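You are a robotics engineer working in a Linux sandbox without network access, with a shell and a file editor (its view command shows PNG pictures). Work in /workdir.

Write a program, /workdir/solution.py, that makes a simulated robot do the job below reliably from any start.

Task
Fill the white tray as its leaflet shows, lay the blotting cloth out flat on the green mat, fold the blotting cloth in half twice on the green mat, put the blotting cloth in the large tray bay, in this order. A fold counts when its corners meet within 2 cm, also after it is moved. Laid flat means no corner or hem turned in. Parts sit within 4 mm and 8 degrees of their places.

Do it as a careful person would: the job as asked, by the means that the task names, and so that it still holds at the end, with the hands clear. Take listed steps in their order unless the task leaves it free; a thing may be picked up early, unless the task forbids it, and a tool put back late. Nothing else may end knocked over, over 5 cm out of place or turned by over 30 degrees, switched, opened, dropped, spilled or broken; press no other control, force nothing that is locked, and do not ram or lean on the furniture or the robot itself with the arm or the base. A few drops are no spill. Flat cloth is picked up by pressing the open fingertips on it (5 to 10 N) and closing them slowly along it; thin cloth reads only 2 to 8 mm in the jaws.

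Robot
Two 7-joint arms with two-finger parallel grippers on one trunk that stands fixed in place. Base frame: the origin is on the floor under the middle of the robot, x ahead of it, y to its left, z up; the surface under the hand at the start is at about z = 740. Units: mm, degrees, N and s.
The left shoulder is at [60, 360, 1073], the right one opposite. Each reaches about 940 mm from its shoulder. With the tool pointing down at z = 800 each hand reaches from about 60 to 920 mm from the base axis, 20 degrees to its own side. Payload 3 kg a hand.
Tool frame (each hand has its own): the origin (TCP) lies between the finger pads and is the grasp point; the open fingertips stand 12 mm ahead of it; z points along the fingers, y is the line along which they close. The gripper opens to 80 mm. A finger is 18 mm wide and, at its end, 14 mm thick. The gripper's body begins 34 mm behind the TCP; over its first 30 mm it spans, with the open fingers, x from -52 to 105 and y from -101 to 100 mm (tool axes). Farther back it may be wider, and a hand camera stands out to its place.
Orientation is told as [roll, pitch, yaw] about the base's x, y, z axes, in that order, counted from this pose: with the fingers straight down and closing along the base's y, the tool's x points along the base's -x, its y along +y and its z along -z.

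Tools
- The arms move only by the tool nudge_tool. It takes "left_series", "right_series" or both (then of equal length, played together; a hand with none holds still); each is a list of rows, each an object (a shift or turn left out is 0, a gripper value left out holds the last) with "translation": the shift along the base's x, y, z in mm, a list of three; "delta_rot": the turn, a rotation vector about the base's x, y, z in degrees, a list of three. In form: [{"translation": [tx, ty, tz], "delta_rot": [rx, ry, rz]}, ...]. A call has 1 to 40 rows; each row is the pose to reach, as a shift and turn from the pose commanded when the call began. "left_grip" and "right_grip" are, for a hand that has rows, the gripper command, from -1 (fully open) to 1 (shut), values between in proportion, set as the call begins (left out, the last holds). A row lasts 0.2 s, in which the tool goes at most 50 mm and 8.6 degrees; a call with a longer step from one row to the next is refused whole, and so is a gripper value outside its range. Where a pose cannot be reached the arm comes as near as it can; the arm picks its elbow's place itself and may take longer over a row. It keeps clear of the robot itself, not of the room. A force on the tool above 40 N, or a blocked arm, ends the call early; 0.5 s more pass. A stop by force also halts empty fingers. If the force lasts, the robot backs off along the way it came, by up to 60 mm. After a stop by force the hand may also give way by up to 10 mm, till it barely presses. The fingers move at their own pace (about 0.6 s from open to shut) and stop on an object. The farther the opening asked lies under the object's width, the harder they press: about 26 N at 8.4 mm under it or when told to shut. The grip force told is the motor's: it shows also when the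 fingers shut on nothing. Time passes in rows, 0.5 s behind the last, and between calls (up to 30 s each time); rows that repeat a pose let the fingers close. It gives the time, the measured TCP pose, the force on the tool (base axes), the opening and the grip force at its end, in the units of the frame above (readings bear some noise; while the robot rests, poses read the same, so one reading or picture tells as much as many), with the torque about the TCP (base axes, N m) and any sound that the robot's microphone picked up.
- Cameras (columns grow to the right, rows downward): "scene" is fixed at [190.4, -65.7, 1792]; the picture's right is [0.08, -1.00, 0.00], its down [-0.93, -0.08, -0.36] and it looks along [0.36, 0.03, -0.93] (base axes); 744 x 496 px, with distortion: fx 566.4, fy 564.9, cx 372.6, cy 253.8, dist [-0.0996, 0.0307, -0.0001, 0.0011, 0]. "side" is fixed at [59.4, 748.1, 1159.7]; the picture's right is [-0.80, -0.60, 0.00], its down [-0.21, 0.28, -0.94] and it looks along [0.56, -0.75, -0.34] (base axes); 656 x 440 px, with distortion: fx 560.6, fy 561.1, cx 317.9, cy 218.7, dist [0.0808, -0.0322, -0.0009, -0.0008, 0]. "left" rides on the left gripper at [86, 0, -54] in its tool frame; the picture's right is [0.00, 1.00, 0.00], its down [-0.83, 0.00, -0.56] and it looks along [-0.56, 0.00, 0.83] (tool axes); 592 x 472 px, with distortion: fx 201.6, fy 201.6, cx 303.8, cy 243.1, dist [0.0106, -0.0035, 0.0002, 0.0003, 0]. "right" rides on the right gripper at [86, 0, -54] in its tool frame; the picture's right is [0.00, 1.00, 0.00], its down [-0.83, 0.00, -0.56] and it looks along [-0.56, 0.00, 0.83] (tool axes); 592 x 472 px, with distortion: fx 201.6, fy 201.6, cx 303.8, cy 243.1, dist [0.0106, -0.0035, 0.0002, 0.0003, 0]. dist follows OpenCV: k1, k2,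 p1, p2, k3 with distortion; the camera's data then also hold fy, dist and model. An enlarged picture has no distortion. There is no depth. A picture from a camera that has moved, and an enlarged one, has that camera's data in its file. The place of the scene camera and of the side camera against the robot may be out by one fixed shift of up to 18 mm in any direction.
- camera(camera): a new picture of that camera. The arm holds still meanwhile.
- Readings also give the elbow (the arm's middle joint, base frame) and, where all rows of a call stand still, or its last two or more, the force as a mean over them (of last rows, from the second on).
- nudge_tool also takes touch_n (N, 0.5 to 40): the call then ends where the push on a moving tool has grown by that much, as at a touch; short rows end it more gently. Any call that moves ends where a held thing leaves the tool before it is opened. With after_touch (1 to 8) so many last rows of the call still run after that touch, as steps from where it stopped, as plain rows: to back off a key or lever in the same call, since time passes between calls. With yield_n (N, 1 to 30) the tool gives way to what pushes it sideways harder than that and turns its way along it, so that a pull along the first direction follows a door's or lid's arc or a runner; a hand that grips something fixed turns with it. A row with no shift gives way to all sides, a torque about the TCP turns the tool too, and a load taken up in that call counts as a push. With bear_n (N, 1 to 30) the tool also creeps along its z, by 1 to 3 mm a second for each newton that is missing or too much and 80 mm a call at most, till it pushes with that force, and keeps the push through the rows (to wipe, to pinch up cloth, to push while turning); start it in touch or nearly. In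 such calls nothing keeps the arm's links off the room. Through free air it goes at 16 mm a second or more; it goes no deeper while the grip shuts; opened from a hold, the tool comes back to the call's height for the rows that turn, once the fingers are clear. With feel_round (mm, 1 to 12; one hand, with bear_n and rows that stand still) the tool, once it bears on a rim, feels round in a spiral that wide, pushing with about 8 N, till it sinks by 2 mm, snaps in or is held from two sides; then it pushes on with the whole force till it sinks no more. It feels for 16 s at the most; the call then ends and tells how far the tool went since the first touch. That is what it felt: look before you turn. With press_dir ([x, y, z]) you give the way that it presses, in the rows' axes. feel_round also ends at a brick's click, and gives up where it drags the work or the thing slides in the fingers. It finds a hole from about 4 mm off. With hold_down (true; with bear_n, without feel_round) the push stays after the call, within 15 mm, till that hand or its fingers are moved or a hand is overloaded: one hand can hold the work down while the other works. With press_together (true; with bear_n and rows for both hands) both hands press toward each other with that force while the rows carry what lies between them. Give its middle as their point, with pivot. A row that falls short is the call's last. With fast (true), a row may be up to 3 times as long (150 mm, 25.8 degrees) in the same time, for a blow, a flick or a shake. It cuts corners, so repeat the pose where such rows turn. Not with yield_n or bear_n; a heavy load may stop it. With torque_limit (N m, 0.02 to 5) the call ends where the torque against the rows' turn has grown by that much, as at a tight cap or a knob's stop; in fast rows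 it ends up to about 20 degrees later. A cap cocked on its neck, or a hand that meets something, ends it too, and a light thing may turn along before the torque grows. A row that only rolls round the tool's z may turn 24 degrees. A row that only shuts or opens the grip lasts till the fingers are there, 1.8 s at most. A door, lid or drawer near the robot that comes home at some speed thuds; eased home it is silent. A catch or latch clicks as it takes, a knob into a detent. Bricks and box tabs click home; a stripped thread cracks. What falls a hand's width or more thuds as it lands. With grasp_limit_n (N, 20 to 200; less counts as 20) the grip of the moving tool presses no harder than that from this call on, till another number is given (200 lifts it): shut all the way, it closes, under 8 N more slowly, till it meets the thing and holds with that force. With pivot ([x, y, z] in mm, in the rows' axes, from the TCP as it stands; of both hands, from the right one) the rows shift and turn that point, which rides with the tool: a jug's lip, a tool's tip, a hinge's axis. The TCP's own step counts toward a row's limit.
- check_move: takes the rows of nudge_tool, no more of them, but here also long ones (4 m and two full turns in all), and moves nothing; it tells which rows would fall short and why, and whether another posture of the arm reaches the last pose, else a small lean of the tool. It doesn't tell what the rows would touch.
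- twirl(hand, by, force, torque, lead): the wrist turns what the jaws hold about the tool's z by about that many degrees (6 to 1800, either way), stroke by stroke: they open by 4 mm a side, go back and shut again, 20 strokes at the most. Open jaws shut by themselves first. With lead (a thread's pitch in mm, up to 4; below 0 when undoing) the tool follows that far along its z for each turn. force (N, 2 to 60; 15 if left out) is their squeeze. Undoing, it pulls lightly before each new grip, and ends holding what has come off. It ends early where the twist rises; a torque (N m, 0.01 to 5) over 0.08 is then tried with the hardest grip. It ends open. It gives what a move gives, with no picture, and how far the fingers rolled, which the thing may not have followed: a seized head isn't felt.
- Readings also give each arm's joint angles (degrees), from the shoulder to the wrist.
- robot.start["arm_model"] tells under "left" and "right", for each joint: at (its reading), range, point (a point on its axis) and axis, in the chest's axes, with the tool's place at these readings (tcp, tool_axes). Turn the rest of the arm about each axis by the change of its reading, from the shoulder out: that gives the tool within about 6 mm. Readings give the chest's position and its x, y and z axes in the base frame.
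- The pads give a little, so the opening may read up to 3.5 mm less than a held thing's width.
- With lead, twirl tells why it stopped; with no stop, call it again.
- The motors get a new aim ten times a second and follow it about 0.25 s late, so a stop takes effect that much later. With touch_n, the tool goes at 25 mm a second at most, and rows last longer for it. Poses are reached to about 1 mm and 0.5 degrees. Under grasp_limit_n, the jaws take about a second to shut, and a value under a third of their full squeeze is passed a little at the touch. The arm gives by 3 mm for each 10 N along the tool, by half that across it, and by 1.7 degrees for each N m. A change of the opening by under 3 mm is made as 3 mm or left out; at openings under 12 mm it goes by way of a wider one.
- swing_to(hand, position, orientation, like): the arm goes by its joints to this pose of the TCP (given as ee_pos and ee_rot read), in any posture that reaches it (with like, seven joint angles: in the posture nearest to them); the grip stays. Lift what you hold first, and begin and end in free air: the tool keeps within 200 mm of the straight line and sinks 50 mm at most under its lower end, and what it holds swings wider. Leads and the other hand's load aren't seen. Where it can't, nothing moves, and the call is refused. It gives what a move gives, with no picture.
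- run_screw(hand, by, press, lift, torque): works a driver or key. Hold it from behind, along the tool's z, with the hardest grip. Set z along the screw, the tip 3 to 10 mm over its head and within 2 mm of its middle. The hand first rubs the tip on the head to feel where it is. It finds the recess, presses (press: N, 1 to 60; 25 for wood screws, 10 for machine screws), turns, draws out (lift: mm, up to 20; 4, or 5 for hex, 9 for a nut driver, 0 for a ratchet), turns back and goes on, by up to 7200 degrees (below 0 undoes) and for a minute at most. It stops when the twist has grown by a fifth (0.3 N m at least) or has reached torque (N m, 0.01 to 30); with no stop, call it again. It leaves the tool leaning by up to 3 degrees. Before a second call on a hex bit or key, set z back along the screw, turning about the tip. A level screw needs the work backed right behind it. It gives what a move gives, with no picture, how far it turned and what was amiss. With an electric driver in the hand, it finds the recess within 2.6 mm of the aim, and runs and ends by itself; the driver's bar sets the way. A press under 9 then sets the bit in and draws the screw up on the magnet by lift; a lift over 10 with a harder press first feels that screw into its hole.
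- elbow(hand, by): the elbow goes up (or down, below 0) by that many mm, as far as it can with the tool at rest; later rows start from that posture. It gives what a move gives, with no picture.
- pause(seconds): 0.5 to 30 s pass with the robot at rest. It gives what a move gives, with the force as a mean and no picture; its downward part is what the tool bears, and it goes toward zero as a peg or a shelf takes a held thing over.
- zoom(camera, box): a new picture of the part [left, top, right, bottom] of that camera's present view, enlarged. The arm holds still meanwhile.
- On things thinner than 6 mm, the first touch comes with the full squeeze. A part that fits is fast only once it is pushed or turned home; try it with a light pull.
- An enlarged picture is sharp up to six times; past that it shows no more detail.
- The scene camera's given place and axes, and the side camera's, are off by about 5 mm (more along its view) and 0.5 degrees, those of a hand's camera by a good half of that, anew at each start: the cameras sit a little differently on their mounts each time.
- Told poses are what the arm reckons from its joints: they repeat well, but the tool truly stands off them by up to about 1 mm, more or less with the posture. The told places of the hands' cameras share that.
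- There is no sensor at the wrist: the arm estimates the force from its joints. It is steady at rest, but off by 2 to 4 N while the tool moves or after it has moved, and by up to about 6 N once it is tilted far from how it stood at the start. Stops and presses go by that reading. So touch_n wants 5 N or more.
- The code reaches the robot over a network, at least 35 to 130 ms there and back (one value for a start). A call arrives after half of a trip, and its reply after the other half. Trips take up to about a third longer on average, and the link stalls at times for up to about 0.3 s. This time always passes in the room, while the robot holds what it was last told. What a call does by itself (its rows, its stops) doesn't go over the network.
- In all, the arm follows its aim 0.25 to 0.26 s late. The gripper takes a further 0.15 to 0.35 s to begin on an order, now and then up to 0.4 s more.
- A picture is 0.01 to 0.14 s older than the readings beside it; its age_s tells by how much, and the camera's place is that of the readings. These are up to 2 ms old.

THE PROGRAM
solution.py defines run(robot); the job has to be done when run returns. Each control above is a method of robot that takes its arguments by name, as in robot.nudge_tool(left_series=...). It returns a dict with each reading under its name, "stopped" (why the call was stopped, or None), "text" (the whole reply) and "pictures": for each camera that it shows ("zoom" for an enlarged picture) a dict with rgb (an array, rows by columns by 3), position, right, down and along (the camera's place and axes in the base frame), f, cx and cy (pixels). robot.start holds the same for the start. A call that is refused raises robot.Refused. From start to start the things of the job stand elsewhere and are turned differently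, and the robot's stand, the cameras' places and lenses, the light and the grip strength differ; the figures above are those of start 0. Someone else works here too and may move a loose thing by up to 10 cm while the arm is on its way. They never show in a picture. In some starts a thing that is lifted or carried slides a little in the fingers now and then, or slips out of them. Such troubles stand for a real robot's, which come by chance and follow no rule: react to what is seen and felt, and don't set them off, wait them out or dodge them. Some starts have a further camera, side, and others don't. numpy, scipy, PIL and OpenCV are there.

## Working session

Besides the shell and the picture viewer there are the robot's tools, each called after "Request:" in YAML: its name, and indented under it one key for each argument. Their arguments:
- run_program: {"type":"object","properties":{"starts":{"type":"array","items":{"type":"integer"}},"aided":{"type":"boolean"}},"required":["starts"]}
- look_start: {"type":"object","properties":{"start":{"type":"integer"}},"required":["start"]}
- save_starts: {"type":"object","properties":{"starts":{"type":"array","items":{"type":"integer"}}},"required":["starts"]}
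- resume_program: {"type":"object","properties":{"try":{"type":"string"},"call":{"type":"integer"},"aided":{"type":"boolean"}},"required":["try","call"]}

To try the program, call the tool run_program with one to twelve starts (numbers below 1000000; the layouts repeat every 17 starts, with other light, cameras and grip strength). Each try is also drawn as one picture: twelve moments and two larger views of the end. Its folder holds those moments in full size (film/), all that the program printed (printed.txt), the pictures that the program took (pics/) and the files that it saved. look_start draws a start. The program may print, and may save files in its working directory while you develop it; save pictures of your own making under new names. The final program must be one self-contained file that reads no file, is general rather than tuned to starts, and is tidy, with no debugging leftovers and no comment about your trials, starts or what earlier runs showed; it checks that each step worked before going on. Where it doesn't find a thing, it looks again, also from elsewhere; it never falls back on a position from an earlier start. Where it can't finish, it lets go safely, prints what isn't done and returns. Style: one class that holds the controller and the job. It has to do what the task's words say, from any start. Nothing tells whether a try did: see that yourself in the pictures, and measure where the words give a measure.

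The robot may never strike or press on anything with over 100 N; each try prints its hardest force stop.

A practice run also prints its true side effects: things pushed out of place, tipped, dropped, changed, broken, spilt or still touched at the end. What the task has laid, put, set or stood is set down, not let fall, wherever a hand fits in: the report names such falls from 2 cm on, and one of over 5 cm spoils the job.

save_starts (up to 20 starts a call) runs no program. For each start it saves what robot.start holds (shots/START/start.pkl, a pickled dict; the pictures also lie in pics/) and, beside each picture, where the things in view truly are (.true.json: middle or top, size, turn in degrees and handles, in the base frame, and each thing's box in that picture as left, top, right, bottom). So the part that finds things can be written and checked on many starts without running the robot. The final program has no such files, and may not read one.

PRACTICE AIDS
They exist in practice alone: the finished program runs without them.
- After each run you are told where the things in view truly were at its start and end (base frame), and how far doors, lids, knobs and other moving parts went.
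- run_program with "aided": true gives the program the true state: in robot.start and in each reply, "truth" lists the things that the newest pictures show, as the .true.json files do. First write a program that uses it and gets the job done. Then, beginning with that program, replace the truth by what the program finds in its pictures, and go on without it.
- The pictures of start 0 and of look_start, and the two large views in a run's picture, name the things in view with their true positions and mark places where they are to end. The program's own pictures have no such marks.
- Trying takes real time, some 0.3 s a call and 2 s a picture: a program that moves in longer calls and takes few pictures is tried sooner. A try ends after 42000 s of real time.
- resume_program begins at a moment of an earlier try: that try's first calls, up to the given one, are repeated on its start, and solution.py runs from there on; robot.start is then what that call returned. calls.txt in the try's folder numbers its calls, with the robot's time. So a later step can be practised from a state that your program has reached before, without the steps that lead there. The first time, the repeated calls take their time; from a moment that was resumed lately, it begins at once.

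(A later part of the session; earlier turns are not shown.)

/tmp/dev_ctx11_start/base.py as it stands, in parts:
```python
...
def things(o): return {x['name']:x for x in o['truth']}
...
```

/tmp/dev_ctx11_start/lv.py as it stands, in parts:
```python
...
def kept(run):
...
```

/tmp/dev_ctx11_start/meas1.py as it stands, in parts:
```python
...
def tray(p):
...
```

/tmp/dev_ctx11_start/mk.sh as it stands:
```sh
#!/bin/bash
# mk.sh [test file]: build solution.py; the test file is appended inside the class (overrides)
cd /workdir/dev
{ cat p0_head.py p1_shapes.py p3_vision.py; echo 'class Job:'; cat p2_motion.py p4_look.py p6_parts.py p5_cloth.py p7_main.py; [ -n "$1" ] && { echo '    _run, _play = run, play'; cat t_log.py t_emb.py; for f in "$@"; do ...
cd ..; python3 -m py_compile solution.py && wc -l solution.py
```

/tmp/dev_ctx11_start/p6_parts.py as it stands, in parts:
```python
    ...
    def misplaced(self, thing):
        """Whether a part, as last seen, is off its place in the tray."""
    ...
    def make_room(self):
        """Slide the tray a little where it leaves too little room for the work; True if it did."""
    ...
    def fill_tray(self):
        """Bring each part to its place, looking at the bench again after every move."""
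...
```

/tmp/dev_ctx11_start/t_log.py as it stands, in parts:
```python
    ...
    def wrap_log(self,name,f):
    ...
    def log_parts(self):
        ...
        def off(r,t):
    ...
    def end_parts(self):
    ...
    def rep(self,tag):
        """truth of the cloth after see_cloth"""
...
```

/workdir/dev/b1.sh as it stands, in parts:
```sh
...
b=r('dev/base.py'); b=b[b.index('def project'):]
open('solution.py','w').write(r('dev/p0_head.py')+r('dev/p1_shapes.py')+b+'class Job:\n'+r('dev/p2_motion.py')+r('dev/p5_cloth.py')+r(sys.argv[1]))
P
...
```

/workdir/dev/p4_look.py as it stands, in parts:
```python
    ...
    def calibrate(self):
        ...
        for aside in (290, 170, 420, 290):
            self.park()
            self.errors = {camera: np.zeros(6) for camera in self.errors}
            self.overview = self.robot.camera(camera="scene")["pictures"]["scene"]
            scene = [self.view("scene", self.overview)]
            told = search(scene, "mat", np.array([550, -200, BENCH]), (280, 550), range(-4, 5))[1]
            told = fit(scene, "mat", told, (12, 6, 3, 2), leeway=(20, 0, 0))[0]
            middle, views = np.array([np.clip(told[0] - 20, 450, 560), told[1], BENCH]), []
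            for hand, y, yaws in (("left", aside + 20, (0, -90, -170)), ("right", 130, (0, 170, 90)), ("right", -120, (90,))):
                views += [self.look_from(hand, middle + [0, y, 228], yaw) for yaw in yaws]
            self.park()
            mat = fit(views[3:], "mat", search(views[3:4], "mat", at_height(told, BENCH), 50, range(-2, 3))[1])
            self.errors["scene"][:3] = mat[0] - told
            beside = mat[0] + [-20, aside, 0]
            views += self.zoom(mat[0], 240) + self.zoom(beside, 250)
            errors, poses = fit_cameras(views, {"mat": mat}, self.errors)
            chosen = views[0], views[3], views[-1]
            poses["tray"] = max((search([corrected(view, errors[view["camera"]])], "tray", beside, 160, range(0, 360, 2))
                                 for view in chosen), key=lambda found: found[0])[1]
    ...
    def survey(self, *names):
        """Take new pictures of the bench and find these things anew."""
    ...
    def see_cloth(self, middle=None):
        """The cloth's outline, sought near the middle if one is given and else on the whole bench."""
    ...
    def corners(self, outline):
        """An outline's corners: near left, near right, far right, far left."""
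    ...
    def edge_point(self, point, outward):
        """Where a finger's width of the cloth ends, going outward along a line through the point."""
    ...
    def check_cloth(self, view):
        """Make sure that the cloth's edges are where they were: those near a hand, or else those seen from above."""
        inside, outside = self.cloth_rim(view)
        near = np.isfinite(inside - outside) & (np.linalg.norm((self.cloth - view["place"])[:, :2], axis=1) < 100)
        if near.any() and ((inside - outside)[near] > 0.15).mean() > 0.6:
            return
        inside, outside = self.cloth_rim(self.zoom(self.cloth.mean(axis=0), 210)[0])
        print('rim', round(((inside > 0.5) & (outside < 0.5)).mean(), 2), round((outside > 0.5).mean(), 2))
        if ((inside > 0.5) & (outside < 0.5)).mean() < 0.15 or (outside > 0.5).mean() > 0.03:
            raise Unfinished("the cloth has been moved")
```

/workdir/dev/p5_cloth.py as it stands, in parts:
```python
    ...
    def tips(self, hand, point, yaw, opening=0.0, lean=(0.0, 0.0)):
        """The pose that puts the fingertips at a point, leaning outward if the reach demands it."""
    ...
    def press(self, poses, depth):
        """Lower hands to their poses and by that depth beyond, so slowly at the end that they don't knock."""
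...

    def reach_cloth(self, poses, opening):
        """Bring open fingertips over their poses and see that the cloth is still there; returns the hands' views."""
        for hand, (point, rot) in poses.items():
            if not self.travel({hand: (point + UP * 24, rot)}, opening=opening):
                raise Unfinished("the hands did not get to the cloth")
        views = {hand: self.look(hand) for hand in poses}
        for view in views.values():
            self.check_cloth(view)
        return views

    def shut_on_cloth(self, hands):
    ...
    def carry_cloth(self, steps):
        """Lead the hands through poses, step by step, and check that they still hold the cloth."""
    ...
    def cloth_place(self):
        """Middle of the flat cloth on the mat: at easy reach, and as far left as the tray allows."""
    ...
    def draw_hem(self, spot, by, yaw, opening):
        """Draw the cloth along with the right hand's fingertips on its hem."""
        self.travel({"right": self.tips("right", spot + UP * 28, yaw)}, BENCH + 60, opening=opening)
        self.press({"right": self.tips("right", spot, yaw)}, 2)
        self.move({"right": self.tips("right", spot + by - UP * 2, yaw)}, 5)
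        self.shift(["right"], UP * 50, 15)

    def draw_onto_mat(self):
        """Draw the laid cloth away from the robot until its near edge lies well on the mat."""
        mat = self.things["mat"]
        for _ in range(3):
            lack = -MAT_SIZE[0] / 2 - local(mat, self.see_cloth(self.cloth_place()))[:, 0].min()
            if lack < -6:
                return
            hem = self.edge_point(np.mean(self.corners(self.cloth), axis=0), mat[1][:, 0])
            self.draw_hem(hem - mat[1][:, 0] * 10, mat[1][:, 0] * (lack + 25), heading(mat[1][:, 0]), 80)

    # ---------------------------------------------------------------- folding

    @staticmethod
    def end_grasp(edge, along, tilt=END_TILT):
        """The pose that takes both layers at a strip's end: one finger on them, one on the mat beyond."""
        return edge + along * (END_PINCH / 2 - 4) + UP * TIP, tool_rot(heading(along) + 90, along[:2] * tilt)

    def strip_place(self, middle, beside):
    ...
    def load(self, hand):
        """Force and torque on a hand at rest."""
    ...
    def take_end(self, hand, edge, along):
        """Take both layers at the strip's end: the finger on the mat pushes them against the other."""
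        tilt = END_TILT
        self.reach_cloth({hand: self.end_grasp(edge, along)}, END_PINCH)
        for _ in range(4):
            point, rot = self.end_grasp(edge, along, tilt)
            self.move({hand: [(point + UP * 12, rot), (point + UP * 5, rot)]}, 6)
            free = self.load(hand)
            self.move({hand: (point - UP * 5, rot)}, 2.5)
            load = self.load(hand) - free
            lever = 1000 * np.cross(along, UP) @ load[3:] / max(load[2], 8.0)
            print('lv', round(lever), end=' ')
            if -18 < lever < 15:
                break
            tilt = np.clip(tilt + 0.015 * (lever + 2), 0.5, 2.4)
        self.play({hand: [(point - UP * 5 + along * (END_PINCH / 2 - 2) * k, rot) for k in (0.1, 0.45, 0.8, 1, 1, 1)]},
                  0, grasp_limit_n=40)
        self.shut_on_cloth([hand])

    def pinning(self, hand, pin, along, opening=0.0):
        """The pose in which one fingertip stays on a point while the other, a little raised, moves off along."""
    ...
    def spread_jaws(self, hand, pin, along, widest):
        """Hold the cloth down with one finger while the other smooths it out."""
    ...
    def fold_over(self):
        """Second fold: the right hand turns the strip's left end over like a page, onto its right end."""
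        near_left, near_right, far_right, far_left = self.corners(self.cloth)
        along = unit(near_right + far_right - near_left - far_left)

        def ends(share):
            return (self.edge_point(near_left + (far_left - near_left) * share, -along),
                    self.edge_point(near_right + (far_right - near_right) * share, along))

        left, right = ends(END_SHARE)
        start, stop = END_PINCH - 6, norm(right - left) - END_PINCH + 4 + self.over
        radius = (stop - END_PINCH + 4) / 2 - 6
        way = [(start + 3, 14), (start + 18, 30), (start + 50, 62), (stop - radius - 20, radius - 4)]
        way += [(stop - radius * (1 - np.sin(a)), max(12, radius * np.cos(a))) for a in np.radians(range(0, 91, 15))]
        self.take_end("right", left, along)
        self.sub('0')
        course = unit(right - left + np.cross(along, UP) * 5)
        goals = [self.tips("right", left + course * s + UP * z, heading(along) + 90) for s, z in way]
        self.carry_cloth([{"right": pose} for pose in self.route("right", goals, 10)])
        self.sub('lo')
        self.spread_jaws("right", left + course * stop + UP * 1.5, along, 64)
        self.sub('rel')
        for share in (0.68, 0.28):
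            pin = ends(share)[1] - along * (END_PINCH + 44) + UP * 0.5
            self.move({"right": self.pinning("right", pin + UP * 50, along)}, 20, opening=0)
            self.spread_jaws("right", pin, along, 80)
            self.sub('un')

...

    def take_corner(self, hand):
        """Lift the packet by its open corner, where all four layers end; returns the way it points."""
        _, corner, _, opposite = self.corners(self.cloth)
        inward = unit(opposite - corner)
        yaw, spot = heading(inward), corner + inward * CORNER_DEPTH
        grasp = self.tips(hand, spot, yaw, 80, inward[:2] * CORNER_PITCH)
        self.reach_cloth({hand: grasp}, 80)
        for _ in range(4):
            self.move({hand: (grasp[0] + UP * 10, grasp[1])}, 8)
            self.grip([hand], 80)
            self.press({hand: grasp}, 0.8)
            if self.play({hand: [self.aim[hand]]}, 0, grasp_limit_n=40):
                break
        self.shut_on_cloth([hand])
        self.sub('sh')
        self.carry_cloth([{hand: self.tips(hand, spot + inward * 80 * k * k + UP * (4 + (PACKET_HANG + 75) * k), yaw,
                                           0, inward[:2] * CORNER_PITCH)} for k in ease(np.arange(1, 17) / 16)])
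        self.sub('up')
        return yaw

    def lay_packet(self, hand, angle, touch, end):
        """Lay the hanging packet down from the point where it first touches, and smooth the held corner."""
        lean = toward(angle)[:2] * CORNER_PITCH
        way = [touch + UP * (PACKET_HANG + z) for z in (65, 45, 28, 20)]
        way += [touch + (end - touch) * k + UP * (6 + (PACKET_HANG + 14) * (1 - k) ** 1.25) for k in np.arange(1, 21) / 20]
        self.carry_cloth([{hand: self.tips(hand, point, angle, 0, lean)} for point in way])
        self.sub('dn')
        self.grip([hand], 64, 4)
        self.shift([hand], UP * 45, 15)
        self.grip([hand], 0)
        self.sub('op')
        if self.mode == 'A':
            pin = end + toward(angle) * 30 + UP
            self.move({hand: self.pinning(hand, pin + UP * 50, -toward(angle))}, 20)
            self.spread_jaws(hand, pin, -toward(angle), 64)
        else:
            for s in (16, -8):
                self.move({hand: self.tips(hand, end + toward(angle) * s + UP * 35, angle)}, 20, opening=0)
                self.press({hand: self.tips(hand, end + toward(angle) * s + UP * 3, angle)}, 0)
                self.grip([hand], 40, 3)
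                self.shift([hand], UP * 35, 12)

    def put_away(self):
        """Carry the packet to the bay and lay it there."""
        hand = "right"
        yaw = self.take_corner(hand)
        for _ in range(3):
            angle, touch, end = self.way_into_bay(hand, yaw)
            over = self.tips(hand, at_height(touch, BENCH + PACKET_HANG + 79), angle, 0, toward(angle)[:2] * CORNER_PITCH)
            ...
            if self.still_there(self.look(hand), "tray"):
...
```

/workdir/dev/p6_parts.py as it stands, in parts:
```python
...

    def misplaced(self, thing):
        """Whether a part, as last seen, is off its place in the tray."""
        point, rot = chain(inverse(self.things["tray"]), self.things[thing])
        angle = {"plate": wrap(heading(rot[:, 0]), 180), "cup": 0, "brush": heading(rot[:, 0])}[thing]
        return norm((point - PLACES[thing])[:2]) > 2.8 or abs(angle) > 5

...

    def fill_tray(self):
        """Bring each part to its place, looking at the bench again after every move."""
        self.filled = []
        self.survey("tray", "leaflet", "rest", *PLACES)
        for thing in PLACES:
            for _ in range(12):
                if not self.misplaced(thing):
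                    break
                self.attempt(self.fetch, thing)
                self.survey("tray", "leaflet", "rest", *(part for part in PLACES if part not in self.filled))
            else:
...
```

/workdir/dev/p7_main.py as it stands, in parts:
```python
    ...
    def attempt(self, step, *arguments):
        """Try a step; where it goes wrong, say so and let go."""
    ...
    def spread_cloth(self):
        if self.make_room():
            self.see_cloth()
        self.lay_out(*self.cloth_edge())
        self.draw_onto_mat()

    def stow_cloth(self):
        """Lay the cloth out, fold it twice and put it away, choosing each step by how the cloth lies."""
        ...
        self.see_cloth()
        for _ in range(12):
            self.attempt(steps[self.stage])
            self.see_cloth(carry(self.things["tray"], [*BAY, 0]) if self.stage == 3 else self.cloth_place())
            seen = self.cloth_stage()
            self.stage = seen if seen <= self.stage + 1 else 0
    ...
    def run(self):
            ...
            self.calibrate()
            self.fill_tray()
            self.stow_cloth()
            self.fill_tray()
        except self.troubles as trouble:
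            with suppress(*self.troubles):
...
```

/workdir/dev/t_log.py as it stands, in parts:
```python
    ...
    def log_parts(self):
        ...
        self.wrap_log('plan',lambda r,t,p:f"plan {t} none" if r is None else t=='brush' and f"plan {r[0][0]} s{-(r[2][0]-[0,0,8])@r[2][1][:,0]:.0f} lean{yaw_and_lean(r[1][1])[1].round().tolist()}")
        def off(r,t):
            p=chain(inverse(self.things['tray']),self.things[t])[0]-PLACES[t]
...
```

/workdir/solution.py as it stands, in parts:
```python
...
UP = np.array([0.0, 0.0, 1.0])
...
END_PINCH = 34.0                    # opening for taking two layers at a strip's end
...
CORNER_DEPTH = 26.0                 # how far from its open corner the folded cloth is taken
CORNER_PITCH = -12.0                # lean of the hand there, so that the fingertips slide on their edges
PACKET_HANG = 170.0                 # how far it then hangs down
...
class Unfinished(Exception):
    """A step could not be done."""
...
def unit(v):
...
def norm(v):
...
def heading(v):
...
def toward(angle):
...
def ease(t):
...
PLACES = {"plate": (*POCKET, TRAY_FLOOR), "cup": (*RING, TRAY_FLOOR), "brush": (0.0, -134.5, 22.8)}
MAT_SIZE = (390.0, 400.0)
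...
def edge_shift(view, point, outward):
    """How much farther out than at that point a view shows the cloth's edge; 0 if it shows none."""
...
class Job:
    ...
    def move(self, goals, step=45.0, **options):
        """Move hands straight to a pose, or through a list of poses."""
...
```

View /tmp/a.png

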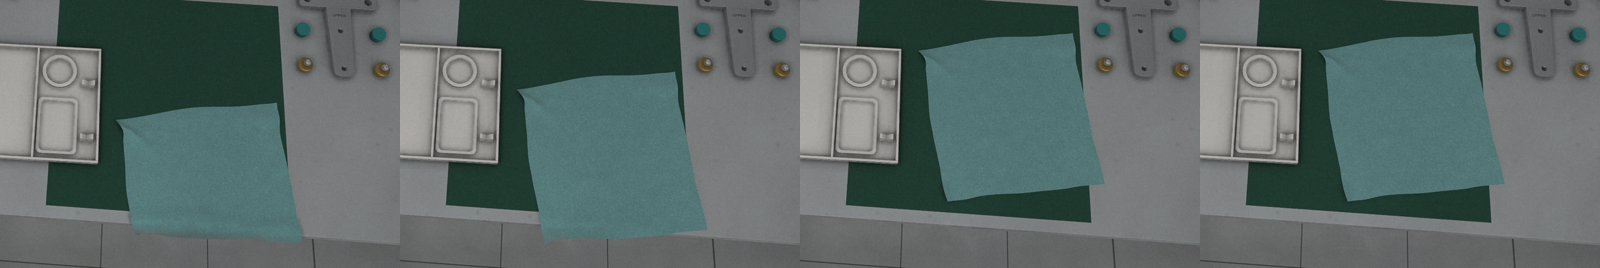

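```bash
cd /workdir; cp -r dev dev_bak_ctx12; python3 - <<'E'
import re
def sub(f,a,b,n=1):
    s=open(f).read(); assert s.count(a)>=1,(f,a); open(f,'w').write(s.replace(a,b) if n==0 else s.replace(a,b,n))
P='dev/p5_cloth.py'
s=open(P).read()
s=re.sub(r" +self\.sub\(.*\)\n","",s)
s=s.replace("            print('lv', round(lever), end=' ')\n","")
s=s.replace("norm(right - left) - END_PINCH + 4 + self.over","norm(right - left) - END_PINCH - 6")
i=s.index("        if self.mode == 'A':"); j=s.index("    def put_away")
s=s[:i]+'''        pin = end + toward(angle) * 30 + UP
        self.move({hand: self.pinning(hand, pin + UP * 50, -toward(angle))}, 20)
        self.spread_jaws(hand, pin, -toward(angle), 64)

'''+s[j:]
i=s.index("    def take_corner"); j=s.index("    def lay_packet")
s=s[:i]+'''    def take_corner(self, hand):
        """Lift the packet by its open corner, where all four layers end; returns the way it points."""
        _, corner, _, opposite = self.corners(self.cloth)
        inward = unit(opposite - corner)
        yaw, lean = heading(inward), inward[:2] * CORNER_PITCH
        view = self.reach_cloth({hand: self.tips(hand, corner + inward * CORNER_DEPTH, yaw, 80, lean)}, 80)[hand]
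        spot, sides = corner + inward * CORNER_DEPTH, (toward(yaw - 45), toward(yaw + 45))
        for side, across in (sides, sides[::-1]):
            spot = spot - across * edge_shift(view, corner + side * 16, -across)
        point, rot = self.tips(hand, spot, yaw, 80, lean)
        self.press({hand: (point, rot)}, 0.8)
        for opening in (64, 48, 32, 16):
            self.slide({hand: (point - UP * 0.8, rot)}, 3, opening)
        self.shut_on_cloth([hand])
        way = [spot + inward * 80 * k * k + UP * (4 + (PACKET_HANG + 75) * k) for k in ease(np.arange(1, 17) / 16)]
        self.carry_cloth([{hand: self.tips(hand, point, yaw, 0, lean)} for point in way])
        return yaw

'''+s[j:]
s=s.replace('''    def reach_cloth(self''','''    def slide(self, goals, step, opening=None):
        """Move fingertips that bear on the mat. They may jar, which ends a call, so go on from there."""
        if not any(self.move(goals, step, opening=opening) for _ in range(4)):
            raise Unfinished("the fingertips did not slide")

    def reach_cloth(self''',1)
s=s.replace('''        self.move({"right": self.tips("right", spot + by - UP * 2, yaw)}, 5)
''','''        self.slide({"right": self.tips("right", spot + by - UP * 2, yaw)}, 5)
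''')
i=s.index("    def draw_onto_mat"); j=s.index("    # ---------------------------------------------------------------- folding")
s=s[:i]+'''    def draw_onto_mat(self):
        """Draw the laid cloth by the hem opposite to where it overhangs, until it lies on the mat."""
        centre, axes = self.things["mat"]
        ways = np.vstack([axes.T[:2], -axes.T[:2]])
        for _ in range(4):
            outline = self.see_cloth(self.cloth_place())
            lacks = ways @ (centre - outline).T - np.tile(MAT_SIZE, 2)[:, None] / 2 + [[6], [1], [1], [1]]
            worst = lacks.max(axis=1).argmax()
            if lacks[worst].max() <= 0:
                return
            way, across, middle = ways[worst], np.cross(UP, ways[worst]), np.mean(self.corners(outline), axis=0)
            aside = np.clip(np.average((outline - middle) @ across, weights=lacks[worst].clip(0)), -60, 60)
            right, left = (self.edge_point(middle + across * (aside + s), way) - way * 10 for s in (-47, 47))
            by = way * (lacks[worst].max() + (19 if worst == 0 else 10))
            self.draw_hem((left + right) / 2, by, heading(left - right) - 90, 80)

'''+s[j:]
open(P,'w').write(s)
sub('dev/p4_look.py',"        print('rim', round(((inside > 0.5) & (outside < 0.5)).mean(), 2), round((outside > 0.5).mean(), 2))\n","")
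sub('dev/p4_look.py','''            for hand, y, yaws in (("left", aside + 20, (0, -90, -170)), ("right", 130, (0, 170, 90)), ("right", -120, (90,))):
''','''            for hand, y, yaws in (("left", aside + 20, (0, -90, -170)), ("right", 130, (0, 170, 90)),
                                  ("right", -120, (90,))):
''')
sub('dev/p6_parts.py','''    def misplaced(self, thing):
        """Whether a part, as last seen, is off its place in the tray."""''','''    def misplaced(self, thing, slack):
        """Whether a part, as last seen, is off its place in the tray by more than the slack."""''')
sub('dev/p6_parts.py',"[:2]) > 2.8 or abs(angle) > 5","[:2]) > slack or abs(angle) > 1.8 * slack")
sub('dev/p6_parts.py','def fill_tray(self):','def fill_tray(self, slack=2.8):')
sub('dev/p6_parts.py','''            for _ in range(12):
                if not self.misplaced(thing):
                    break
''','''            for count in range(10):
                if not self.misplaced(thing, slack if count < 4 else 3.6):
                    break
''')
M='dev/p7_main.py'
sub(M,'''        if self.make_room():
            self.see_cloth()
''','''        if self.make_room():
            self.fill_tray(3.6)
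            self.see_cloth()
''')
sub(M,'''            self.fill_tray()
            self.stow_cloth()
            self.fill_tray()
''','''            self.survey("tray", "leaflet", "rest", *PLACES)
            self.see_cloth()
            self.attempt(self.make_room)
            self.fill_tray()
            self.stow_cloth()
            self.fill_tray(3.6)
''')
sub(M,"for _ in range(12):\n            self.attempt(steps","for _ in range(8):\n            self.attempt(steps")
sub('dev/t_log.py',"def off(r,t):","def off(r,t,*a):")
E
sed -i 's/^    def rep(self,tag):\n        """truth.*//' dev/t_log.py
cat > dev/t_all.py <<'E'
    def stage_log(self):
        s=self._cs(); self.rep(s); return s
    def run(self):
        import traceback
        self.log_parts()
        self.wrap_log('make_room',lambda r:r and f"slid {(self.things['tray'][0]-self.tray_home[0])[:2].round()}")
        self._cs=self.cloth_stage; self.cloth_stage=self.stage_log
        try: self._run()
        except Exception as e: print(traceback.format_exc()[-500:])
        self.end_parts()
E
bash dev/mk.sh dev/t_rep.py dev/t_all.py; grep -n "sub(\|self.over\b\|self.mode" solution.py | cut -c1-100
```

```text
1607 solution.py
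```

```bash
cd /workdir; python3 - <<'E'
import pickle,numpy as np,solution as S
k,things,e,w=pickle.load(open('runs/072_start2/kept.pkl','rb'))
J=S.Job.__new__(S.Job); J.things=things; J.cloth=k[0][1]
J.see_cloth=lambda m=None:J.cloth
J.draw_hem=lambda *a:print([np.round(x,1) for x in a])
J.draw_onto_mat()
print(np.round(J.corners(J.cloth)))
E
```

```text
[array([ 525.6, -257.8,  740. ]), array([ 0. , 35.8,  0. ]), np.float64(-258.2), np.int64(80)]
[array([ 525.6, -257.8,  740. ]), array([ 0. , 35.8,  0. ]), np.float64(-258.2), np.int64(80)]
[array([ 525.6, -257.8,  740. ]), array([ 0. , 35.8,  0. ]), np.float64(-258.2), np.int64(80)]
[array([ 525.6, -257.8,  740. ]), array([ 0. , 35.8,  0. ]), np.float64(-258.2), np.int64(80)]
[[ 429. -271.  740.]
 [ 476. -530.  740.]
 [ 745. -493.  740.]
 [ 693. -218.  740.]]
```

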